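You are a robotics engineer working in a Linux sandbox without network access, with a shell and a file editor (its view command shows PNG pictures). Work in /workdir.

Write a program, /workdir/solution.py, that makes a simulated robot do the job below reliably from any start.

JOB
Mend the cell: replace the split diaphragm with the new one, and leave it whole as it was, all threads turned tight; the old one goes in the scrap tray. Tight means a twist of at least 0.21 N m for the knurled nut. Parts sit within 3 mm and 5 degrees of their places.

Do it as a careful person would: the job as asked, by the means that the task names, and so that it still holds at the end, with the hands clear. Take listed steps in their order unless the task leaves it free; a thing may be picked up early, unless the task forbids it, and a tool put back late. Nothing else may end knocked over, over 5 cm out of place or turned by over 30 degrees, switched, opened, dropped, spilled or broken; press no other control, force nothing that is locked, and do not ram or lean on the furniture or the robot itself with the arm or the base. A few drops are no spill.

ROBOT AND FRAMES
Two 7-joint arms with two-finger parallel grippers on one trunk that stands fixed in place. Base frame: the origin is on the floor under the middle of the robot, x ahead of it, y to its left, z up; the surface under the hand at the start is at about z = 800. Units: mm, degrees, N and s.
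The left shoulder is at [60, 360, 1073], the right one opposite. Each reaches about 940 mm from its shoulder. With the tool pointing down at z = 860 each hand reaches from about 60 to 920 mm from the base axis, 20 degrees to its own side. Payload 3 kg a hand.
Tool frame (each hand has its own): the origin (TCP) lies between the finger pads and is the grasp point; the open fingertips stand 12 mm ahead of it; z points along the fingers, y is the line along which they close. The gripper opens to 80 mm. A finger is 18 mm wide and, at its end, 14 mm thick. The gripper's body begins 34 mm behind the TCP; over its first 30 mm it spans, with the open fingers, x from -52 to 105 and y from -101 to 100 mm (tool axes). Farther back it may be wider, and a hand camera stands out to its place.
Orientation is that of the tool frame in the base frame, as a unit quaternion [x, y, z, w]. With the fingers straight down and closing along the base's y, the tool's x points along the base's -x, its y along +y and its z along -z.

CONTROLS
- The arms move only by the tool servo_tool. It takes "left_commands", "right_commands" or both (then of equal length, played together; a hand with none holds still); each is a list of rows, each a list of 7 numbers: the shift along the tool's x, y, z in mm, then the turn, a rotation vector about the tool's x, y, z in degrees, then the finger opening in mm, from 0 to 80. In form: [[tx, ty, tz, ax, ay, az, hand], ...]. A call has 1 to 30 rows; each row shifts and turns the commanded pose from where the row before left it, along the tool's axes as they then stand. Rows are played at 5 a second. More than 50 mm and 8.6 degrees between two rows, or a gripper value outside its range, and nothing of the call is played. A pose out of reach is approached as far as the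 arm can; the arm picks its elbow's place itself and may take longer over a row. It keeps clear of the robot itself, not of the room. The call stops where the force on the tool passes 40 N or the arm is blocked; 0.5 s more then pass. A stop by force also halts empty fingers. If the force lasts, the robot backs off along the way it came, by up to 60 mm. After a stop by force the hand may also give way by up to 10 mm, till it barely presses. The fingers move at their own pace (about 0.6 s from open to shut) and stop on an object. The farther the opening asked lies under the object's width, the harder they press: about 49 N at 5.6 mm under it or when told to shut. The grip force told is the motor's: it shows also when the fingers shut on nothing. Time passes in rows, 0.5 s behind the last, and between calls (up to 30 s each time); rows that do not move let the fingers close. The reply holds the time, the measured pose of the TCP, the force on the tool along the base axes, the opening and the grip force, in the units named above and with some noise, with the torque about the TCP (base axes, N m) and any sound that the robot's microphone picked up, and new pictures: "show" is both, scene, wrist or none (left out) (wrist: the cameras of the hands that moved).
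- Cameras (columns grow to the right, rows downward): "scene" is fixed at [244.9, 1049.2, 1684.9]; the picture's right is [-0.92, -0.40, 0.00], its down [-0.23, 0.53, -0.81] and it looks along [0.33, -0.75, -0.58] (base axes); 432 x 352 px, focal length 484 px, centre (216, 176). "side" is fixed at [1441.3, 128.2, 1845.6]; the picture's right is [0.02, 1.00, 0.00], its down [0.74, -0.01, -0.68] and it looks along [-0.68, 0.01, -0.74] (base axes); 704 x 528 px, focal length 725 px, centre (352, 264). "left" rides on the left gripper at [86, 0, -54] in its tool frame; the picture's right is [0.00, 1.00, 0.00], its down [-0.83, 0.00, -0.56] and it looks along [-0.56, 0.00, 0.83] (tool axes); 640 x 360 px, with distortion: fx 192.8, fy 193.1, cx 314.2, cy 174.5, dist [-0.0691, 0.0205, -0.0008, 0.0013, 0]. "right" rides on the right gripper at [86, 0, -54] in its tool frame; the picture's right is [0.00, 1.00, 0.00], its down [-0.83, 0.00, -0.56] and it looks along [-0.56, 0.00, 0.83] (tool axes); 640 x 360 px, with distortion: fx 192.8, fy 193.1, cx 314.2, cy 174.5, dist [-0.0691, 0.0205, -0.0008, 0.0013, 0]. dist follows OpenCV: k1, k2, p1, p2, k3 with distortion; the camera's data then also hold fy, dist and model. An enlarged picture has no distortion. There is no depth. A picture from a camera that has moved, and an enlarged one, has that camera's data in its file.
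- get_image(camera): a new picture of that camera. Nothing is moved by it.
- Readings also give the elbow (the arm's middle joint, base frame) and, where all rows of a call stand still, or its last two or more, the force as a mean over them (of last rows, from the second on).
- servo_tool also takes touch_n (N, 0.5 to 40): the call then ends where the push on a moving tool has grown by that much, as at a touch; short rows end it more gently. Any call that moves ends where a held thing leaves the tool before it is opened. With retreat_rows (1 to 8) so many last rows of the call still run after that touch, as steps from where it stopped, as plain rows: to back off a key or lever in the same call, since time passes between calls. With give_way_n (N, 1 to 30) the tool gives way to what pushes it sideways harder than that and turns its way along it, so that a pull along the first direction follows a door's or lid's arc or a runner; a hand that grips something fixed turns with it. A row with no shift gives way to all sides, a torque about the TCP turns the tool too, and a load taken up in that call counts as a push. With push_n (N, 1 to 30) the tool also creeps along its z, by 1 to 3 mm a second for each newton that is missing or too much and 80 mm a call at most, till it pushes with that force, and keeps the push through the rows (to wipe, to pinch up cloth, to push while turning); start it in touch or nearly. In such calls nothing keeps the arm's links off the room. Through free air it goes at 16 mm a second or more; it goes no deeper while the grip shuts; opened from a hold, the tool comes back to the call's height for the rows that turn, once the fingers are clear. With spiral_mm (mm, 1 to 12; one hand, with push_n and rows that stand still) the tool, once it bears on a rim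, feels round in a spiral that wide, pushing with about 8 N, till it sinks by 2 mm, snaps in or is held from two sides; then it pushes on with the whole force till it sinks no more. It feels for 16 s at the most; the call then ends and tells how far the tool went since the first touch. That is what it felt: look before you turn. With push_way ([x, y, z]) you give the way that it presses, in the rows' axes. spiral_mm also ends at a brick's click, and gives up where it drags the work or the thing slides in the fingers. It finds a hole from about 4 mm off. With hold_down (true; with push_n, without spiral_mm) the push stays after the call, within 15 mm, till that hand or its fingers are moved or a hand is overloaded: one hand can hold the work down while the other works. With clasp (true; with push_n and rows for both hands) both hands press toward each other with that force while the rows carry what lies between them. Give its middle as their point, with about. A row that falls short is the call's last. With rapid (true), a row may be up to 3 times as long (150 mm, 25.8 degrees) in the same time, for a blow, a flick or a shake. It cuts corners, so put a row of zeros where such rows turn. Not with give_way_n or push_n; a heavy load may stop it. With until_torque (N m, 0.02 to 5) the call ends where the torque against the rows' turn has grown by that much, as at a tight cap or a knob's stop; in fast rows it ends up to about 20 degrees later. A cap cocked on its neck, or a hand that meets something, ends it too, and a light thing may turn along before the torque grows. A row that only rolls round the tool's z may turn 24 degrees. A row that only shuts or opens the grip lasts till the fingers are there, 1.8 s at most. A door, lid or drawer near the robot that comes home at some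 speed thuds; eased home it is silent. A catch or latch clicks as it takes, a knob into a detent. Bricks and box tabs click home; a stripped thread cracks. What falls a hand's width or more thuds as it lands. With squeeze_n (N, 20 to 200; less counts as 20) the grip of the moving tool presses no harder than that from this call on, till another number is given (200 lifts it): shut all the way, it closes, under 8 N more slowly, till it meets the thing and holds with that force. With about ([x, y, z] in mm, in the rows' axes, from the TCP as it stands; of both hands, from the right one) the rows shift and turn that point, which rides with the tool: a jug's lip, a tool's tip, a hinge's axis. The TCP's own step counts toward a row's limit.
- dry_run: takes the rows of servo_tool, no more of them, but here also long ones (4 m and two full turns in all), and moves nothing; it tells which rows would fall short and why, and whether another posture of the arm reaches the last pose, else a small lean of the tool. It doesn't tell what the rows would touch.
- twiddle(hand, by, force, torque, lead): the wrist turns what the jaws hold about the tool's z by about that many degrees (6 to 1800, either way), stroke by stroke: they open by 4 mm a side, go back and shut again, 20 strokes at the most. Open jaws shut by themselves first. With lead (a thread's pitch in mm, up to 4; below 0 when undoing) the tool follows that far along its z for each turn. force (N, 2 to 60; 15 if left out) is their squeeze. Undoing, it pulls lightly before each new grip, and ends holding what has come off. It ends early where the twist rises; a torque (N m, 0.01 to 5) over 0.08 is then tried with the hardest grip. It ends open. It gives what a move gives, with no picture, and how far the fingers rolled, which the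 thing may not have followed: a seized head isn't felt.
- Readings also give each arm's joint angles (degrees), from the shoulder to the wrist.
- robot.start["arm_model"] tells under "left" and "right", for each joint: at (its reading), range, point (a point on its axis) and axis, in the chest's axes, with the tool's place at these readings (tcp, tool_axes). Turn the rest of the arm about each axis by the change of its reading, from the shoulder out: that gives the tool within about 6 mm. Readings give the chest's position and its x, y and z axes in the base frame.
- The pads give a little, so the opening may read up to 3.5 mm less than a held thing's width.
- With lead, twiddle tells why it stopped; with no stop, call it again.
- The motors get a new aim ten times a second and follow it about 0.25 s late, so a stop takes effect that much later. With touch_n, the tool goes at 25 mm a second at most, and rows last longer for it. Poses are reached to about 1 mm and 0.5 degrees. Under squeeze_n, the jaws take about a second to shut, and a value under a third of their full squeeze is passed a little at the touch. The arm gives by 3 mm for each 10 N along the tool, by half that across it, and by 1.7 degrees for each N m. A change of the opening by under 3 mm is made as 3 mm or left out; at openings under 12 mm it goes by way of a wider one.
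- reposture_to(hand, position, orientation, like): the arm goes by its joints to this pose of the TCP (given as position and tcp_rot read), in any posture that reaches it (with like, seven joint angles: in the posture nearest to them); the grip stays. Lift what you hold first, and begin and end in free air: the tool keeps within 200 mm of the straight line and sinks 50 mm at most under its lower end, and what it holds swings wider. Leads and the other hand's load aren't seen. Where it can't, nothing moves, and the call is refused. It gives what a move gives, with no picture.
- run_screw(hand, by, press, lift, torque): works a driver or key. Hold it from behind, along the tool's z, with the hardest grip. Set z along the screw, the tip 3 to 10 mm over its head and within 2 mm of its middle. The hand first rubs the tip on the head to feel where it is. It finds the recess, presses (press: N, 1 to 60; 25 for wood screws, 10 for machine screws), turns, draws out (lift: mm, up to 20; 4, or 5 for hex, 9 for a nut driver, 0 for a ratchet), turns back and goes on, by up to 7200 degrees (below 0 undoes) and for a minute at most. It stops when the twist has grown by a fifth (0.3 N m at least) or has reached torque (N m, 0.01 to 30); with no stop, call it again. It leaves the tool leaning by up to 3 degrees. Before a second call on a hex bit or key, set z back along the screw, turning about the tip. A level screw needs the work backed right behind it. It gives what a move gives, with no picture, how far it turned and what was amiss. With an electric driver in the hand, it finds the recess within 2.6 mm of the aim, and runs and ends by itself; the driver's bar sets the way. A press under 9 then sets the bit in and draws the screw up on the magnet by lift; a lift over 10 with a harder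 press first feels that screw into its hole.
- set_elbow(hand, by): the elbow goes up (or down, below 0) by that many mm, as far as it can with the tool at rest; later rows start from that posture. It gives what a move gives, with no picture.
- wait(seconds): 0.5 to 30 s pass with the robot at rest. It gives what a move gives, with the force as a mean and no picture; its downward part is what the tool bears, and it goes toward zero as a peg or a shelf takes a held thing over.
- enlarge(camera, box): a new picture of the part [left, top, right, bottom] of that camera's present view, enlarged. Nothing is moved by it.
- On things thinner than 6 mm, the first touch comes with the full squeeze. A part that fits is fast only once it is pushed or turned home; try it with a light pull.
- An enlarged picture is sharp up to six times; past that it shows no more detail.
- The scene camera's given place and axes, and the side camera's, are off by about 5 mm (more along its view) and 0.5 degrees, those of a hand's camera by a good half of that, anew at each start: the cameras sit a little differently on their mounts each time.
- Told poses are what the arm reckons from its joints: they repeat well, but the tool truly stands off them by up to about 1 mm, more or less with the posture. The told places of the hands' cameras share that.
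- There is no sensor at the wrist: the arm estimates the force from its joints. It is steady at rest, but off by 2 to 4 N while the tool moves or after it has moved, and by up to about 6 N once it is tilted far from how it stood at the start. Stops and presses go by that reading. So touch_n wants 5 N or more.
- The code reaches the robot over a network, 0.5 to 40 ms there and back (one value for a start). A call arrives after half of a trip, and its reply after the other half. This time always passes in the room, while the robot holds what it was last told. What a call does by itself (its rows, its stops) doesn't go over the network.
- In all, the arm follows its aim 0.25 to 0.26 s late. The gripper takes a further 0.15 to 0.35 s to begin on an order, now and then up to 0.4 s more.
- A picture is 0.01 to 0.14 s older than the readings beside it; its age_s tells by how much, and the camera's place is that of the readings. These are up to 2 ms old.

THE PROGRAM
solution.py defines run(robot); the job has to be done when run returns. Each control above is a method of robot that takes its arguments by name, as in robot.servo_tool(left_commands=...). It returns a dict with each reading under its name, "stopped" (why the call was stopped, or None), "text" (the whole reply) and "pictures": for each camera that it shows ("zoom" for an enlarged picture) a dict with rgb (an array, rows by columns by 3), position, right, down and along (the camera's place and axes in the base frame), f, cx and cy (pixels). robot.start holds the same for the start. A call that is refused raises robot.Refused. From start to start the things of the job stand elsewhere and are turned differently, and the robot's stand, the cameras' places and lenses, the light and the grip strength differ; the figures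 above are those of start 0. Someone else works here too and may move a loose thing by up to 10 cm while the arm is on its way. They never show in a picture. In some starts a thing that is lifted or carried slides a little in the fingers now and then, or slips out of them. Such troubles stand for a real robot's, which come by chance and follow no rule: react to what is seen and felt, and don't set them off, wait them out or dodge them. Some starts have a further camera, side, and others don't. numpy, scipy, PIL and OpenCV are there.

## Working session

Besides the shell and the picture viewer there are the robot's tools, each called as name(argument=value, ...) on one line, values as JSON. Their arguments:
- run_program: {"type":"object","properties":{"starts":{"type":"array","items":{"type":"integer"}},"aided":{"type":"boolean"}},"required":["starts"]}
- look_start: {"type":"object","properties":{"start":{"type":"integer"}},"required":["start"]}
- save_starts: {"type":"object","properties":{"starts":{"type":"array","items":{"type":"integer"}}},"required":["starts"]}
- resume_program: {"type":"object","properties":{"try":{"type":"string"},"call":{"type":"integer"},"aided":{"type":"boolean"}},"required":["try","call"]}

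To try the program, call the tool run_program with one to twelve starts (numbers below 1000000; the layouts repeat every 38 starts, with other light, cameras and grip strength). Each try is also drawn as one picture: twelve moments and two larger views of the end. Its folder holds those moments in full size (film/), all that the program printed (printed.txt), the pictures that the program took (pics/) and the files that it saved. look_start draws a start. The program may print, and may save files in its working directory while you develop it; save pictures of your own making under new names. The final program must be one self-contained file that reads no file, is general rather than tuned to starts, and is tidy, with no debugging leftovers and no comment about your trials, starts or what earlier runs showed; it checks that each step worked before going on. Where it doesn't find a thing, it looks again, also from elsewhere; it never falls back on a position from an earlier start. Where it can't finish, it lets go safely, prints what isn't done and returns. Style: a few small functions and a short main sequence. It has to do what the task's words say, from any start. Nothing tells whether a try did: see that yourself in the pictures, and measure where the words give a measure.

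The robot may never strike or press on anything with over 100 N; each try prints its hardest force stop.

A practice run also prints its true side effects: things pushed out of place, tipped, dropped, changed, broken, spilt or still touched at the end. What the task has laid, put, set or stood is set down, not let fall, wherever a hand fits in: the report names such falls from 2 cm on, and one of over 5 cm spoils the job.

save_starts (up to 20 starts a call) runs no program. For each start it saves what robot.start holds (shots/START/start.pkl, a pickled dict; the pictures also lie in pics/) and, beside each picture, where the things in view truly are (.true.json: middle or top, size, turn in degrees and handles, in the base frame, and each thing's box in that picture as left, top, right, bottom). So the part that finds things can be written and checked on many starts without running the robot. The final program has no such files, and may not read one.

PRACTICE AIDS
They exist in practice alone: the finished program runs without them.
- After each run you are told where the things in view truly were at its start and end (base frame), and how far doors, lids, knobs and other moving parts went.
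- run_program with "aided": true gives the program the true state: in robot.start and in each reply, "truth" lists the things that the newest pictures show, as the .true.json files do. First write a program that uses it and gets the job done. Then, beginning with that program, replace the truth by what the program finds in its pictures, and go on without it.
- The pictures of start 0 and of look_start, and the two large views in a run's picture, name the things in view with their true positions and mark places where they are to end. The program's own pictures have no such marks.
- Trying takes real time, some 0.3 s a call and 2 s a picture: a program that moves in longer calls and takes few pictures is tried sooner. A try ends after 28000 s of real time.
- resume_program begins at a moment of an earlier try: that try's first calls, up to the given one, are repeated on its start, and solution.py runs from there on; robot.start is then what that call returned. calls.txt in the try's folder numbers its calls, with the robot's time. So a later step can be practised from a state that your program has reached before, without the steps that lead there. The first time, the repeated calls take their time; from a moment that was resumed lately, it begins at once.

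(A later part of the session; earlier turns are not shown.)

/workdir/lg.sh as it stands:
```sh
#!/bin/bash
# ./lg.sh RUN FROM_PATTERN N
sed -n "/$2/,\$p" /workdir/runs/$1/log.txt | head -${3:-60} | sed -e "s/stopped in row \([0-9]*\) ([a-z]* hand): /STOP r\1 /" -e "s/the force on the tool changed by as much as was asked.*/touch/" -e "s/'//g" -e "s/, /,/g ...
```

```bash
cd /workdir && for s in 2 9 13; do echo "#### $s"; grep -nE "SETBACK|=====" runs/016_start$s/log.txt | head -40; done; ./lg.sh 016_start2 "===== fit the new" 90 250
```

```text
#### 2
1:   0.0 ===== find the cell call None
18:  31.8 ===== find the tray and the new diaphragm call 19
28:  49.2 ===== undo a nut call 31
66: 134.2 ===== lay the nut aside call 68
75: 145.3 ===== undo a nut call 76
112: 223.2 ===== lay the nut aside call 112
120: 232.7 ===== undo a nut call 119
157: 310.0 ===== lay the nut aside call 155
166: 321.2 ===== lift the flange off call 163
182: 343.6 ===== scrap the split diaphragm call 178
200: 371.3 ===== fit the new diaphragm call 197
217: 396.5 SETBACK the new diaphragm does not go home
228: 409.2 SETBACK the new diaphragm does not sit right
232: 412.7 SETBACK the new diaphragm is not where it was expected
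253: 439.3 ===== fit the flange call 246
271: 463.3 ===== screw a nut on call 263
328: 568.5 ===== screw a nut on call 319
337: 581.1 SETBACK the nut slipped out of the fingers
396: 691.2 ===== screw a nut on call 385
453: 800.3 ===== tighten a nut call 441
520: 879.5 SETBACK a nut does not come tight
586: 954.0 SETBACK a nut does not come tight
652:1027.3 SETBACK a nut does not come tight
718:1100.4 SETBACK a nut does not come tight
784:1174.2 SETBACK a nut does not come tight
#### 9
1:   0.0 ===== find the cell call None
18:  31.2 ===== find the tray and the new diaphragm call 19
28:  49.6 ===== undo a nut call 31
115: 188.8 ===== lay the nut aside call 117
123: 198.6 ===== undo a nut call 124
160: 278.2 ===== lay the nut aside call 160
168: 288.0 ===== undo a nut call 167
205: 367.3 ===== lay the nut aside call 203
213: 377.3 ===== lift the flange off call 210
229: 400.0 ===== scrap the split diaphragm call 225
248: 437.0 ===== fit the new diaphragm call 245
274: 483.5 SETBACK the new diaphragm slipped out of the fingers
298: 518.2 ===== fit the flange call 294
316: 543.9 ===== screw a nut on call 311
334: 569.7 SETBACK the nut sat badly in the fingers
434: 725.2 ===== screw a nut on call 427
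487: 827.3 ===== screw a nut on call 479
544: 939.3 ===== tighten a nut call 535
610:1019.7 SETBACK a nut does not come tight
676:1097.2 SETBACK a nut does not come tight
742:1172.1 SETBACK a nut does not come tight
808:1254.6 SETBACK a nut does not come tight
874:1334.2 SETBACK a nut does not come tight
#### 13
1:   0.0 ===== find the cell call None
18:  31.0 ===== find the tray and the new diaphragm call 19
28:  49.1 ===== undo a nut call 31
66: 134.2 ===== lay the nut aside call 68
75: 145.4 ===== undo a nut call 76
112: 223.4 ===== lay the nut aside call 112
121: 234.4 ===== undo a nut call 120
158: 311.4 ===== lay the nut aside call 156
166: 321.1 ===== lift the flange off call 163
182: 344.1 ===== scrap the split diaphragm call 178
201: 380.0 ===== fit the new diaphragm call 198
234: 436.3 SETBACK the new diaphragm does not go home
244: 447.6 SETBACK the new diaphragm sat badly in the fingers
263: 472.8 ===== fit the flange call 257
281: 497.6 ===== screw a nut on call 274
338: 602.9 ===== screw a nut on call 330
396: 712.3 ===== screw a nut on call 387
453: 820.9 ===== tighten a nut call 443
520: 899.2 SETBACK a nut does not come tight
586: 975.0 SETBACK a nut does not come tight
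652:1050.6 SETBACK a nut does not come tight
718:1124.9 SETBACK a nut does not come tight
784:1200.6 SETBACK a nut does not come tight
 371.3 ===== fit the new diaphragm call 197
 374.4 #198 l 11 {rapid: True} p [670.7,82.2,874.4] F [0.9,0.5,1.4] T [0.0,0.2,0.26] o 63.4 0.0 j [24,34,1,99,-1,46,48] 
 375.5 #199 l 1 {} p [670.6,82.2,874.5] F [0.8,0.4,1.4] T [0.01,0.2,0.25] o 68.3 0.1 j [24,34,1,99,-1,46,48] 
 375.5 SIGHT #200 new diaphragm near [670.76 82.35 811.13 6.3 ] -> OK [672.58 81.54 810.78 0.08 0.42 6.3 ] q 0.87 [(new diaph,[672.0,82.0,805.0],0,119.0)]
 378.2 #201 l 11 {touch_n: 8} p [671.8,81.2,826.4] F [-0.7,-3.2,0.9] T [0.44,-0.09,0.15] o 68.3 0.0 j [24,40,1,98,-1,42,48] 
 379.3 #202 l 3 {touch_n: 8} p [672.6,82.0,818.7] F [-0.7,-3.2,0.3] T [0.53,-0.02,0.24] o 68.3 0.0 j [24,41,1,98,-1,41,48] 
 380.2 #203 l 2 {touch_n: 8} p [673.5,81.4,814.4] F [-0.8,-1.4,0.2] T [0.25,-0.01,0.15] o 68.3 0.1 j [24,41,1,98,-1,41,48] 
 381.6 #204 l 1 {squeeze_n: 45} p [673.5,81.4,814.6] F [-0.7,-1.2,0.2] T [0.24,0.01,0.14] o 43.9 4.5 j [24,41,1,98,-1,41,48] 
 383.9 #205 l 9 {touch_n: 20} p [672.8,81.2,849.5] F [-0.4,-2.5,-1.5] T [0.33,-0.02,-0.11] o 43.9 3.7 j [24,37,1,98,-1,44,48] 
 386.8 #206 l 12 {} p [758.9,223.3,895.5] F [0.2,-0.3,-0.4] T [0.12,0.06,0.17] o 43.9 4.4 j [10,40,1,86,-1,54,18] 
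 386.8 SIGHT #207 new diaphragm near [757.52 223.24 893. 6.81] -> OK [758.4 223.05 891.67 -0.55 0.79 6.81] q 0.97 [(new diaph,[758.0,223.0,886.0],0,102.0)]
 388.3 #208 l 4 {touch_n: 8} p [758.2,223.3,883.4] F [-0.9,0.6,1.8] T [0.04,-0.1,0.28] o 43.9 4.3 j [10,41,1,87,-1,52,19] 
 389.4 #209 l 3 {touch_n: 8} p [757.9,223.4,875.8] F [0.6,0.6,0.6] T [0.02,0.16,0.25] o 43.9 4.4 j [10,41,1,87,-1,51,19] 
 390.3 #210 l 2 {touch_n: 8} p [757.8,223.5,871.3] F [0.5,-0.6,1.2] T [0.02,0.16,0.24] o 43.9 4.0 j [10,42,1,87,-1,51,19] 
 391.9 #211 l 10 {touch_n: 8} p [757.7,223.5,869.4] F [0.2,0.0,0.4] T [0.05,0.15,0.23] o 43.9 4.5 j [10,42,1,87,-1,51,19] STOP r5 touch
 394.6 #212 l 11 {touch_n: 25} p [759.2,223.3,866.9] F [-0.9,0.4,4.2] T [0.12,0.12,0.19] o 43.9 5.4 j [11,42,1,87,-1,50,19] STOP r11 touch
 396.5 #213 l 7 {touch_n: 32} p [759.8,223.6,895.4] F [-0.3,-2.1,-1.5] T [0.37,0.02,-0.16] o 45.2 3.3 j [10,40,1,87,-1,52,18] 
 396.5 SETBACK the new diaphragm does not go home
 398.2 #214 l 6 {} p [757.8,223.2,896.6] F [0.5,-2.6,-0.1] T [0.42,0.18,0.06] o 45.2 2.9 j [11,39,1,87,-1,53,19] 
 398.2 SIGHT #215 new diaphragm near [757.52 223.24 893. 6.84] -> OK [754.87 222.84 891.1 0.21 -2.23 6.84] q 0.94 [(new diaph,[756.0,223.0,885.0],4,107.0)]
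 399.7 #216 l 4 {touch_n: 8} p [760.5,223.4,885.1] F [0.4,-1.1,2.1] T [0.13,0.07,0.2] o 45.2 3.1 j [10,42,1,84,0,56,18] 
 400.8 #217 l 3 {touch_n: 8} p [760.5,223.5,877.3] F [0.1,-0.2,2.1] T [0.01,0.05,0.24] o 45.2 3.5 j [10,43,1,84,0,55,18] 
 401.7 #218 l 2 {touch_n: 8} p [760.4,223.5,873.6] F [1.3,-0.7,1.2] T [-0.01,0.16,0.27] o 45.2 2.8 j [10,43,1,84,0,55,18] 
 403.2 #219 l 10 {touch_n: 8} p [761.1,223.6,868.7] F [1.3,-0.5,2.1] T [0.19,0.16,0.13] o 45.2 3.2 j [10,43,1,84,0,54,18] STOP r5 touch
 405.8 #220 l 10 {touch_n: 25} p [761.9,223.4,857.5] F [-1.7,0.3,12.3] T [0.13,0.1,0.27] o 46.9 9.0 j [10,44,1,84,0,53,18] 
 407.7 #221 l 1 {} p [761.8,223.8,857.6] F [-0.2,-0.5,1.8] T [0.23,0.05,0.21] o 63.0 0.0 j [10,44,1,84,0,53,18] 
 409.2 #222 l 5 {} p [761.4,224.2,911.6] F [-0.6,-1.0,-1.6] T [0.23,0.06,0.11] o 63.0 0.1 j [10,40,1,83,0,58,18] 
 409.2 SIGHT #223 new diaphragm near [757.52 223.24 858. 6.84] -> OK [755.34 222.29 860.99 -0.05 -0.11 6.84] q 0.59 [(new diaph,[759.0,223.0,855.0],7,109.0)]
 409.2 SETBACK the new diaphragm does not sit right
 411.8 #224 l 9 {rapid: True} p [755.5,221.8,925.0] F [-0.9,-1.4,-1.4] T [0.22,0.11,0.02] o 63.0 0.1 j [2,37,11,87,-8,57,-37] 
 412.7 #225 l 1 {} p [755.5,221.8,925.0] F [-0.8,-1.4,-1.3] T [0.22,0.11,0.02] o 68.0 0.0 j [2,37,11,87,-8,57,-37] 
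 412.7 SIGHT #226 new diaphragm near [755.34 222.29 860.99 6.84] -> NONE [757.38 222.72 859.33 0.06 0.43 6.84] q 0.54 [(new diaph,[759.0,223.0,855.0],7,109.0)]
 412.7 SETBACK the new diaphragm is not where it was expected
 413.7 #227 l 1 {} p [755.6,221.8,925.0] F [-0.7,-1.5,-1.4] T [0.23,0.12,0.03] o 79.9 0.0 j [2,37,11,87,-8,57,-37] 
 416.0 #228 l 9 {rapid: True} p [735.6,226.8,1000.5] F [2.0,-2.2,-1.1] T [0.41,0.28,0.15] o 79.9 0.1 j [6,28,6,89,-3,62,2] 
 416.0 SIGHT #229 new diaphragm near [755.34 222.29 845. 6.84] -> OK [759.67 223.03 859.71 1.47 6.42 6.84] q 0.80 [(new diaph,[759.0,223.0,855.0],7,109.0)]
 419.6 #230 l 8 {rapid: True} p [759.5,223.4,923.4] F [0.7,-3.0,-0.3] T [0.45,0.18,0.09] o 79.9 0.0 j [9,38,2,85,-2,57,19] 
 420.5 #231 l 1 {} p [759.4,223.4,923.4] F [0.8,-3.0,-0.1] T [0.45,0.18,0.09] o 68.0 0.0 j [9,38,2,85,-2,57,19] 
 420.5 SIGHT #232 new diaphragm near [759.67 223.03 859.71 6.84] -> OK [758.09 224.11 858.94 0.01 0.55 6.84] q 0.64 [(new diaph,[759.0,223.0,855.0],7,109.0)]
 423.3 #233 l 11 {touch_n: 8} p [758.4,223.8,874.9] F [-0.1,-2.9,0.2] T [0.48,0.04,0.21] o 68.0 0.2 j [9,42,2,86,-2,52,19] 
 424.4 #234 l 3 {touch_n: 8} p [757.7,224.6,866.4] F [1.1,-0.7,1.5] T [0.23,0.16,0.29] o 68.0 0.1 j [9,42,2,87,-2,51,19] 
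 425.3 #235 l 2 {touch_n: 8} p [758.2,223.8,862.6] F [1.5,0.1,0.9] T [0.11,0.31,0.24] o 68.0 0.2 j [9,43,2,86,-2,51,19] 
 427.0 #236 l 1 {squeeze_n: 45} p [758.2,223.8,862.6] F [1.7,0.1,0.7] T [0.13,0.32,0.25] o 52.5 39.8 j [9,43,2,86,-2,51,19] 
 429.3 #237 l 9 {touch_n: 20} p [758.3,223.7,897.4] F [0.7,-0.5,-2.9] T [0.26,0.21,-0.1] o 52.5 39.0 j [9,40,2,86,-2,54,19] 
 431.1 #238 l 6 {} p [757.5,223.1,896.9] F [0.6,-0.6,-1.7] T [0.31,0.18,0.1] o 52.5 39.6 j [9,40,2,86,-2,54,19] 
 431.1 SIGHT #239 new diaphragm near [757.52 223.24 893. 6.72] -> OK [757.69 222.6 895.9 1.46 7.29 6.72] q 0.86 [(new diaph,[757.0,223.0,890.0],6,110.0)]
 432.8 #240 l 5 {touch_n: 8} p [757.2,224.3,882.0] F [1.0,-3.6,0.2] T [0.51,0.26,0.25] o 52.5 39.8 j [10,37,2,95,-3,40,20] 
 433.9 #241 l 3 {touch_n: 8} p [757.7,223.4,872.6] F [1.8,-2.8,1.6] T [0.36,0.25,0.34] o 52.5 39.4 j [10,38,2,95,-3,39,20] 
 434.8 #242 l 2 {touch_n: 8} p [757.1,223.9,868.6] F [2.8,-3.0,1.5] T [0.39,0.26,0.34] o 52.5 39.7 j [10,39,2,95,-3,39,20] 
 436.9 #243 l 10 {touch_n: 8} p [757.2,223.8,859.8] F [1.0,-1.0,0.9] T [0.23,0.08,0.28] o 52.5 39.3 j [10,40,1,95,-3,38,20] STOP r8 touch
 437.8 #244 l 1 {} p [757.2,223.8,859.7] F [1.0,-1.0,1.2] T [0.23,0.08,0.27] o 62.4 0.1 j [10,40,1,95,-3,38,20] 
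 439.3 #245 l 5 {} p [757.0,223.6,920.7] F [0.1,-1.6,-2.5] T [0.27,0.03,0.07] o 62.4 0.0 j [10,34,2,95,-3,44,20] 
 439.3 SIGHT #246 new diaphragm near [757.52 223.24 858. 6.72] -> OK [758.27 223.42 857.64 0.24 0.59 6.72] q 0.83 [(new diaph,[758.0,223.0,852.0],0,110.0)]
 439.3 ===== fit the flange call 246
 442.3 #247 l 10 {} p [768.6,403.2,884.6] F [1.0,-1.7,0.8] T [0.39,0.14,0.02] o 62.4 0.0 j [-4,40,0,88,0,52,0] 
 443.0 #248 l 1 {} p [768.7,403.2,884.8] F [1.1,-1.5,0.5] T [0.37,0.15,0.02] o 62.4 0.1 j [-4,40,0,88,0,52,0] 
 443.0 SIGHT #249 flange near [768.9 403.1 821.24 3.06] -> OK [768.76 403.52 821.24 0.28 0.14 3.05] q 0.90 [(clamp fla,[782.0,404.0,810.0],0,-87.0)]
 445.9 #250 l 11 {touch_n: 8} p [768.7,403.0,836.5] F [-0.7,-1.6,1.9] T [0.3,0.03,0.19] o 62.4 0.0 j [-4,45,0,87,0,48,0] 
 447.0 #251 l 3 {touch_n: 8} p [769.3,403.9,829.0] F [-0.9,-1.3,1.7] T [0.21,-0.07,0.21] o 62.4 0.1 j [-4,46,0,87,0,47,0] 
 447.9 #252 l 2 {touch_n: 8} p [768.7,403.0,825.1] F [-0.6,-1.4,1.2] T [0.3,0.09,0.32] o 62.4 0.1 j [-4,46,0,87,0,47,0] 
 449.0 #253 l 1 {squeeze_n: 45} p [768.7,403.0,825.1] F [-0.7,-1.3,1.2] T [0.22,0.17,0.3] o 47.5 36.1 j [-4,46,0,87,0,47,0] 
 451.3 #254 l 9 {touch_n: 20} p [767.7,403.3,859.9] F [-0.2,-0.5,-3.3] T [0.15,0.07,-0.01] o 47.5 35.9 j [-4,42,0,88,0,50,0] 
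 454.0 #255 l 11 {} p [758.9,222.3,917.0] F [-0.9,-1.2,-2.9] T [0.24,0.04,0.07] o 47.5 36.3 j [10,38,2,86,-2,56,19] 
 454.0 SIGHT #256 flange near [757.52 223.24 914. 6.3 ] -> OK [759.46 221.72 912.98 0.41 0.32 6.32] q 0.93 [(clamp fla,[772.0,224.0,902.0],0,-83.0)]
 455.4 #257 l 2 {touch_n: 8} p [758.1,223.1,916.2] F [-0.5,-1.8,-3.0] T [0.36,0.05,0.15] o 47.5 36.4 j [10,38,2,86,-2,56,19] 
 456.5 #258 l 3 {touch_n: 8} p [756.9,224.5,908.8] F [-0.3,-0.9,-1.7] T [0.22,0.07,0.33] o 47.5 36.0 j [9,38,2,87,-2,55,19] 
 457.4 #259 l 2 {touch_n: 8} p [756.0,223.5,904.3] F [0.9,-0.4,-0.4] T [0.11,0.13,0.17] o 47.5 36.6 j [10,39,2,87,-2,54,19] 
 460.9 #260 l 15 {touch_n: 8} p [757.5,223.3,883.0] F [1.0,-0.2,0.5] T [-0.02,0.15,0.2] o 47.5 36.2 j [10,40,2,87,-2,52,19] STOP r15 touch
 461.8 #261 l 1 {} p [757.5,223.3,883.0] F [1.3,-0.4,0.6] T [0.05,0.11,0.21] o 57.8 0.1 j [10,40,2,87,-2,52,19] 
 463.3 #262 l 5 {} p [757.4,223.0,943.3] F [0.0,-1.8,-0.6] T [0.34,0.1,-0.03] o 57.8 0.0 j [10,36,2,86,-1,58,19] 
 463.3 SIGHT #263 flange near [757.52 223.24 879. 6.3 ] -> OK [757.78 223.07 879.22 0.32 0.2 6.23] q 0.84 [(clamp fla,[771.0,225.0,869.0],0,-83.0)]
 463.3 ===== screw a nut on call 263
 466.3 #264 l 11 {} p [667.2,362.6,884.0] F [-0.7,-1.3,-1.5] T [0.33,-0.09,0.13] o 57.8 0.0 j [-2,24,2,115,-1,41,-11] 
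 467.2 #265 l 1 {} p [667.1,362.6,884.0] F [-0.6,-1.3,-1.4] T [0.33,-0.08,0.12] o 41.6 0.0 j [-2,24,2,115,-1,41,-11] 
 467.2 SIGHT #266 nut near [667.28 362.4 820.59 -11.69] -> OK [667.24 362.4 820.35 0.13 0.24 -11.69] q 0.88 [(knurled n,[668.0,363.0,810.0],0,-129.0)]
 469.9 #267 l 11 {touch_n: 8} p [667.7,362.4,835.3] F [1.6,-3.1,-0.1] T [0.49,0.14,0.25] o 41.6 0.0 j [-2,30,2,115,-2,36,-11] 
 471.0 #268 l 3 {touch_n: 8} p [667.6,362.0,828.4] F [1.1,-2.1,0.8] T [0.36,0.08,0.19] o 41.6 0.1 j [-2,31,2,114,-2,35,-11] 
 471.9 #269 l 2 {touch_n: 8} p [666.6,362.6,824.0] F [0.7,-2.1,0.6] T [0.35,0.14,0.25] o 41.6 0.0 j [-2,31,2,115,-2,34,-11] 
 473.0 #270 l 1 {squeeze_n: 45} p [666.6,362.6,824.1] F [0.8,-2.3,0.8] T [0.34,0.14,0.25] o 27.1 33.2 j [-2,31,2,115,-2,34,-11] 
 475.3 #271 l 9 {touch_n: 20} p [666.7,362.8,859.5] F [1.1,-1.4,-1.3] T [0.26,0.16,0.04] o 27.1 33.5 j [-2,27,2,115,-2,38,-11] 
 478.1 #272 l 11 {rapid: True} p [810.8,228.2,932.5] F [-0.2,-3.4,-0.2] T [0.33,0.09,0.11] o 27.1 33.2 j [16,49,-9,66,8,66,84] 
 478.1 SIGHT #273 nut near [811.19 229.17 929. 77.12] -> OK [811.37 229.22 928.46 0.56 0.12 77.12] q 0.96 [(knurled n,[811.0,229.0,918.0],0,-40.0)]
 479.7 #274 l 5 {touch_n: 8} p [810.6,228.5,915.2] F [2.1,-1.7,-0.5] T [0.35,0.21,0.18] o 27.1 33.0 j [16,49,-9,68,8,63,84] 
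 480.8 #275 l 3 {touch_n: 8} p [810.9,228.6,907.6] F [1.6,-2.7,0.8] T [0.42,0.21,0.27] o 27.1 34.2 j [16,50,-9,68,8,63,84] 
 481.7 #276 l 2 {touch_n: 8} p [810.5,227.1,903.3] F [-0.1,-4.0,-0.6] T [0.49,-0.09,0.24] o 27.1 33.5 j [16,50,-9,68,8,62,84] 
 483.5 #277 l 7 {touch_n: 8} p [811.2,228.2,898.2] F [0.9,-2.2,1.4] T [0.47,0.11,0.2] o 26.7 32.2 j [16,50,-9,68,8,62,84] STOP r6 touch
 488.6 #278 l 23 {rapid: True} p [813.3,229.2,897.1] F [0.9,-2.1,0.7] T [0.51,-0.15,0.13] o 26.1 38.6 j [-10,56,33,65,-30,67,-171] 
 489.5 #279 l 1 {} p [812.2,227.6,896.3] F [-0.1,-3.3,0.1] T [0.5,0.01,0.17] o 36.3 0.0 j [-10,56,33,66,-30,66,-170] 
 491.0 #280 l 5 {} p [812.0,227.6,955.7] F [0.3,-1.4,-0.5] T [0.22,0.0,-0.09] o 36.3 0.1 j [-10,52,34,63,-28,72,-171] 
 491.0 SIGHT #281 nut near [811.19 229.17 894. 0. ] -> OK [811.64 229.88 893.31 -0.16 -0.05 -0. ] q 0.92 [(knurled n,[811.0,230.0,883.0],0,58.0)]
```

```bash
cd /workdir && grep -hE "GAP|press|SIGHT" runs/015_start0/log.txt | cut -c1-240 | head -40; for s in 1 10 20; do echo "#### $s"; ./lg.sh 016_start$s "===== fit the new" 40 200 | sed '/===== fit the flange/,$d' | grep -vE "o 6[0-9]\.[0-9] 0\.[0-9] j.*touch_n" | tail -14; done
```

```text
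 412.8 SIGHT #233 nut near [638.86 304.68 819.95 -11.45] -> OK [639.03 304.58 819.93   0.04  -0.   -11.45] q 0.93 [('knurled n', [639.0, 305.0, 810.0], 0, -129.0)]
 423.9 SIGHT #240 nut near [782.94 151.53 929.    70.93] -> OK [783.14 151.33 928.85   0.28  -0.04  70.93] q 0.97 [('knurled n', [783.0, 151.0, 919.0], 0, -47.0)]
 437.1 SIGHT #248 nut near [782.94 151.53 894.     0.  ] -> OK [782.75 151.37 893.1    0.04   0.09  -0.  ] q 0.87 [('knurled n', [783.0, 152.0, 883.0], 0, 52.0)]
 505.9 SIGHT #281 nut near [782.75 151.37 893.1   -0.  ] -> NONE [787.77 149.55 889.5   -0.28  -0.75  -0.  ] q 0.49 [('knurled n', [783.0, 152.0, 876.0], 0, -48.0)]
 514.0 SIGHT #286 nut near [830.75 151.37 820.     0.  ] -> NONE [831.94 154.66 820.7    0.06  -0.11   0.  ] q 0.28 []
 514.0 SIGHT #287 nut near [799.25 224.87 820.     0.  ] -> NONE [797.78 224.44 820.06  -0.08   0.09   0.  ] q 0.35 []
 514.0 SIGHT #288 nut near [661.25 232.37 820.     0.  ] -> NONE [660.59 232.38 819.72  -0.02  -0.21  -0.  ] q 0.32 []
 516.9 SIGHT #291 nut near [859.25 172.37 820.     0.  ] -> NONE [858.81 172.84 819.84   0.11   0.     0.  ] q 0.30 []
 516.9 SIGHT #292 nut near [658.25 230.87 820.     0.  ] -> NONE [657.19 229.59 819.94  -0.06   0.22  -0.  ] q 0.34 []
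 516.9 SIGHT #293 nut near [797.75 223.37 820.     0.  ] -> NONE [797.18 222.94 819.43  -0.01   0.1   -0.  ] q 0.32 []
 520.0 SIGHT #296 nut near [800.75 221.87 820.     0.  ] -> NONE [798.71 220.03 820.19  -0.04  -0.12   0.  ] q 0.31 []
 520.0 SIGHT #297 nut near [793.25  73.37 820.     0.  ] -> NONE [792.2   74.53 820.01   0.07  -0.08   0.  ] q 0.35 []
 520.0 SIGHT #298 nut near [662.75 230.87 820.     0.  ] -> NONE [662.67 229.59 820.12   0.07   0.01   0.  ] q 0.29 []
 523.4 SIGHT #301 nut near [800.75 113.87 820.     0.  ] -> NONE [797.58 115.83 819.89   0.03   0.07   0.  ] q 0.31 []
 523.4 SIGHT #302 nut near [802.25 229.37 820.     0.  ] -> NONE [800.52 230.59 820.31   0.     0.02   0.  ] q 0.34 []
 523.4 SIGHT #303 nut near [724.25  59.87 820.     0.  ] -> NONE [712.2   64.89 820.03  -0.03  -0.12   0.  ] q 0.25 []
 527.7 SIGHT #306 nut near [841.25 221.87 820.     0.  ] -> NONE [837.66 224.69 819.86  -0.    -0.04  -0.  ] q 0.27 []
 527.7 SIGHT #307 nut near [790.25  70.37 820.     0.  ] -> NONE [788.65  68.79 820.15   0.04  -0.12   0.  ] q 0.36 []
 527.7 SIGHT #308 nut near [700.25 284.87 820.     0.  ] -> NONE [700.8  282.06 819.74  -0.39   0.06   0.  ] q 0.42 []
 532.6 SIGHT #311 nut near [859.25  92.87 820.     0.  ] -> NONE [860.29  90.31 820.4   -0.05  -0.03   0.  ] q 0.38 []
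 532.6 SIGHT #312 nut near [649.25  91.37 820.     0.  ] -> NONE [647.97  92.7  820.64   0.     0.14  -0.  ] q 0.34 []
 532.6 SIGHT #313 nut near [796.25 230.87 820.     0.  ] -> NONE [794.24 231.39 820.09  -0.1   -0.05   0.  ] q 0.32 []
 536.2 SIGHT #316 nut near [802.25 146.87 820.     0.  ] -> NONE [798.54 147.57 819.4   -0.21  -0.08  -0.  ] q 0.27 [('knurled n', [783.0, 152.0, 876.0], 0, -48.0)]
 536.2 SIGHT #317 nut near [802.25 224.87 820.     0.  ] -> NONE [801.66 225.11 819.61  -0.01  -0.04  -0.  ] q 0.31 []
 536.2 SIGHT #318 nut near [793.25  77.87 820.     0.  ] -> NONE [792.03  79.09 820.25   0.03  -0.02   0.  ] q 0.25 []
 539.7 SIGHT #322 nut near [829.25 151.37 820.     0.  ] -> NONE [829.2  153.25 819.74   0.09  -0.08  -0.  ] q 0.33 []
 539.7 SIGHT #323 nut near [661.25 232.37 820.     0.  ] -> NONE [660.66 232.04 819.71  -0.06  -0.07  -0.  ] q 0.33 []
 539.7 SIGHT #324 nut near [799.25 224.87 820.     0.  ] -> NONE [798.15 224.1  820.13   0.06  -0.15   0.  ] q 0.31 []
 542.5 SIGHT #327 nut near [859.25 172.37 820.     0.  ] -> NONE [861.49 169.66 820.05   0.09  -0.03  -0.  ] q 0.31 []
 542.5 SIGHT #328 nut near [658.25 229.37 820.     0.  ] -> NONE [656.67 229.44 820.01  -0.03   0.09   0.  ] q 0.30 []
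 542.5 SIGHT #329 nut near [796.25 221.87 820.     0.  ] -> NONE [794.5  221.93 819.97   0.01  -0.08   0.  ] q 0.24 []
 545.6 SIGHT #332 nut near [800.75 221.87 820.     0.  ] -> NONE [798.6  219.5  820.36  -0.04  -0.05   0.  ] q 0.30 []
 545.6 SIGHT #333 nut near [793.25  73.37 820.     0.  ] -> NONE [792.12  74.17 820.1    0.18  -0.15   0.  ] q 0.32 []
 545.6 SIGHT #334 nut near [662.75 230.87 820.     0.  ] -> NONE [661.57 228.   820.32   0.     0.02   0.  ] q 0.27 []
 549.0 SIGHT #337 nut near [800.75 113.87 820.     0.  ] -> NONE [802.63 116.08 820.17   0.07  -0.08   0.  ] q 0.30 []
 549.0 SIGHT #338 nut near [802.25 229.37 820.     0.  ] -> NONE [801.44 228.96 819.96  -0.02  -0.04  -0.  ] q 0.35 []
 549.0 SIGHT #339 nut near [724.25  61.37 820.     0.  ] -> NONE [712.25  64.11 820.08  -0.02  -0.1   -0.  ] q 0.23 []
 553.4 SIGHT #342 nut near [841.25 221.87 820.     0.  ] -> NONE [843.5  221.94 820.18   0.05   0.03  -0.  ] q 0.33 []
 553.4 SIGHT #343 nut near [790.25  70.37 820.     0.  ] -> NONE [788.74  68.55 819.91   0.    -0.07   0.  ] q 0.31 []
 553.4 SIGHT #344 nut near [698.75 278.87 820.     0.  ] -> NONE [700.31 281.71 819.81  -0.25   0.15  -0.  ] q 0.39 []
#### 1
 401.4 #206 l 3 {touch_n: 8} p [594.7,-94.9,819.4] F [0.2,-1.4,-0.9] T [0.15,0.09,0.21] o 67.6 0.0 j [38,48,4,84,-9,53,-36] 
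 402.3 #207 l 2 {touch_n: 8} p [594.3,-95.7,816.8] F [0.2,-1.4,-0.8] T [0.19,0.0,0.15] o 67.6 0.1 j [38,48,4,84,-9,53,-36] 
 403.4 #208 l 1 {squeeze_n: 45} p [594.3,-95.7,817.0] F [0.3,-1.3,-0.3] T [0.17,-0.01,0.13] o 45.2 2.8 j [38,48,4,84,-9,53,-36] 
 405.7 #209 l 9 {touch_n: 20} p [594.9,-95.0,851.6] F [-1.4,0.1,-1.1] T [0.01,-0.01,-0.01] o 45.2 2.7 j [38,44,5,85,-8,56,-36] 
 408.5 #210 l 11 {rapid: True} p [649.9,33.1,899.3] F [-1.6,0.6,0.5] T [-0.09,-0.19,0.05] o 45.2 2.9 j [35,36,-8,92,8,58,19] 
 408.5 SIGHT #211 new diaphragm near [648.36 34.29 893. -5.05] -> OK [648.77 33.56 893.18 0.54 -0.06 -5.05] q 0.94 [(new diaph,[647.0,33.0,888.0],0,110.0)]
 409.9 #212 l 4 {touch_n: 8} p [649.6,33.2,886.8] F [-2.0,-1.1,0.0] T [-0.03,-0.12,0.02] o 45.2 3.2 j [35,37,-8,92,8,57,18] 
 411.1 #213 l 3 {touch_n: 8} p [648.9,34.1,878.0] F [-0.9,0.1,-0.6] T [-0.09,-0.01,0.11] o 45.2 2.7 j [35,38,-7,92,8,56,18] 
 412.0 #214 l 2 {touch_n: 8} p [649.6,34.1,874.3] F [0.2,0.1,0.0] T [-0.05,0.08,-0.01] o 45.2 2.7 j [34,38,-7,92,8,56,18] 
 414.0 #215 l 10 {touch_n: 8} p [650.3,33.9,866.4] F [0.1,-0.4,1.4] T [-0.07,0.1,0.02] o 45.2 4.3 j [34,39,-7,92,9,55,18] STOP r8 touch
 416.1 #216 l 8 {touch_n: 25} p [650.6,33.9,859.0] F [-3.6,-0.4,12.7] T [0.3,-0.2,-0.02] o 46.0 6.5 j [34,40,-7,92,8,54,18] 
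 417.9 #217 l 1 {} p [650.5,33.8,859.0] F [-1.2,-0.8,0.6] T [0.09,-0.14,-0.05] o 62.8 0.1 j [34,39,-7,92,8,54,18] 
 419.4 #218 l 5 {} p [649.5,33.8,911.7] F [-2.0,-0.6,0.2] T [0.03,-0.12,-0.06] o 62.8 0.1 j [34,35,-7,92,8,60,19] 
 419.4 SIGHT #219 new diaphragm near [648.36 34.29 858. -5.05] -> OK [648.76 33.87 857.53 0.1 0.35 -5.05] q 0.74 [(new diaph,[648.0,34.0,852.0],0,110.0)]
#### 10
 399.6 #204 l 3 {touch_n: 8} p [765.6,-13.1,819.5] F [-1.7,0.6,0.7] T [0.09,-0.12,0.02] o 68.5 0.0 j [31,62,-5,59,6,53,-183] 
 400.5 #205 l 2 {touch_n: 8} p [766.3,-13.7,814.8] F [-2.5,0.5,1.0] T [0.03,-0.18,0.04] o 68.5 0.0 j [31,63,-5,58,6,53,-182] 
 401.8 #206 l 1 {squeeze_n: 45} p [766.3,-13.9,815.2] F [-1.8,-0.8,2.9] T [0.19,-0.01,0.06] o 43.0 5.8 j [31,63,-5,58,6,52,-182] 
 404.1 #207 l 9 {touch_n: 20} p [766.4,-13.0,850.3] F [-0.5,0.4,0.4] T [-0.02,0.1,-0.07] o 44.6 4.6 j [31,60,-5,60,5,55,-182] 
 407.7 #208 l 15 {rapid: True} p [650.5,65.8,897.2] F [-1.9,1.4,2.3] T [-0.06,-0.15,0.07] o 44.6 4.1 j [57,39,-36,95,22,59,-42] 
 407.7 SIGHT #209 new diaphragm near [650.32 66.59 893. -56.27] -> OK [650.54 66.37 892.92 -0.21 0.74 -56.27] q 0.96 [(new diaph,[650.0,66.0,887.0],0,83.0)]
 409.2 #210 l 4 {touch_n: 8} p [650.0,65.6,884.5] F [-2.2,1.1,1.8] T [-0.16,-0.19,0.02] o 44.6 4.1 j [57,40,-35,96,22,56,-42] 
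 410.3 #211 l 3 {touch_n: 8} p [650.2,66.1,876.2] F [-1.4,0.5,2.0] T [0.06,-0.01,0.08] o 44.6 4.4 j [56,41,-34,96,23,56,-43] 
 411.2 #212 l 2 {touch_n: 8} p [650.1,65.9,871.8] F [-0.8,1.5,1.1] T [-0.11,0.0,0.21] o 44.6 4.2 j [56,41,-34,96,23,55,-43] 
 412.8 #213 l 10 {touch_n: 8} p [650.2,65.7,869.1] F [-1.1,0.7,1.7] T [-0.02,-0.07,-0.04] o 44.6 4.3 j [56,41,-34,96,23,55,-43] STOP r5 touch
 416.0 #214 l 11 {touch_n: 25} p [651.3,65.0,858.2] F [-3.5,-1.2,15.6] T [-0.09,0.21,0.13] o 45.6 5.7 j [55,42,-33,96,23,54,-43] 
 417.5 #215 l 1 {} p [651.3,65.1,858.3] F [-1.3,0.2,3.0] T [0.08,-0.08,0.09] o 62.6 0.0 j [55,42,-33,96,23,54,-43] 
 419.1 #216 l 5 {} p [650.5,65.9,910.8] F [0.2,1.7,2.4] T [-0.18,0.16,-0.01] o 62.6 0.1 j [56,37,-35,96,20,59,-41] 
 419.1 SIGHT #217 new diaphragm near [650.32 66.59 858. -56.27] -> OK [650.68 66.49 857.85 0.07 0.34 -56.27] q 0.77 [(new diaph,[650.0,66.0,852.0],0,91.0)]
#### 20
 385.1 #203 l 3 {touch_n: 8} p [682.7,104.9,823.2] F [0.0,-0.3,0.2] T [-0.06,-0.05,0.17] o 67.7 0.0 j [32,41,-11,98,10,43,84] 
 386.1 #204 l 2 {touch_n: 8} p [683.6,105.7,819.0] F [-0.6,0.0,0.9] T [0.01,-0.14,0.09] o 67.7 0.2 j [32,41,-11,97,10,42,84] 
 387.2 #205 l 1 {squeeze_n: 45} p [683.6,105.7,819.2] F [-0.6,0.0,1.4] T [0.01,-0.16,0.09] o 45.6 3.9 j [32,41,-11,97,10,42,84] 
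 389.6 #206 l 9 {touch_n: 20} p [683.1,105.9,854.1] F [-0.2,0.0,0.3] T [-0.03,-0.14,-0.09] o 45.6 4.4 j [32,38,-11,98,10,45,85] 
 392.3 #207 l 10 {rapid: True} p [749.3,233.6,897.0] F [-0.1,-0.9,1.3] T [0.04,0.0,0.11] o 45.6 3.6 j [13,38,-3,90,2,52,11] 
 392.3 SIGHT #208 new diaphragm near [748.63 233.82 893. 1.66] -> OK [752.65 233.26 888.71 0.8 0.43 1.66] q 0.97 [(new diaph,[752.0,233.0,883.0],0,62.0)]
 393.6 #209 l 3 {touch_n: 8} p [745.5,234.6,888.1] F [-0.8,0.0,0.4] T [-0.06,-0.18,0.18] o 45.6 4.2 j [12,37,-2,92,3,50,10] 
 394.7 #210 l 3 {touch_n: 8} p [744.8,234.0,879.5] F [0.1,0.6,0.8] T [-0.16,-0.01,0.09] o 45.6 4.5 j [12,38,-2,93,3,49,10] 
 395.7 #211 l 2 {touch_n: 8} p [745.4,234.5,876.7] F [-1.1,-0.5,1.2] T [-0.1,-0.09,0.15] o 45.6 4.5 j [12,38,-2,92,3,48,10] 
 397.7 #212 l 10 {touch_n: 8} p [745.6,234.9,867.8] F [-1.1,0.7,0.3] T [-0.07,-0.1,0.08] o 45.6 4.1 j [12,39,-2,92,3,48,10] STOP r7 touch
 399.9 #213 l 8 {touch_n: 25} p [747.1,233.6,859.0] F [0.6,1.0,7.7] T [0.1,0.03,0.28] o 51.7 27.4 j [12,40,-2,92,3,47,10] 
 401.2 #214 l 1 {} p [747.1,233.2,859.1] F [-0.7,-0.4,1.6] T [-0.16,-0.06,0.15] o 63.2 0.0 j [12,40,-2,92,3,47,10] 
 402.8 #215 l 5 {} p [745.7,233.6,914.8] F [0.1,0.1,0.8] T [-0.11,-0.06,0.04] o 63.2 0.0 j [12,35,-2,92,3,53,10] 
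 402.8 SIGHT #216 new diaphragm near [748.63 233.82 858. 1.66] -> OK [749.12 233.35 858.1 0.11 0.38 1.66] q 0.75 [(new diaph,[748.0,233.0,852.0],0,59.0)]
```

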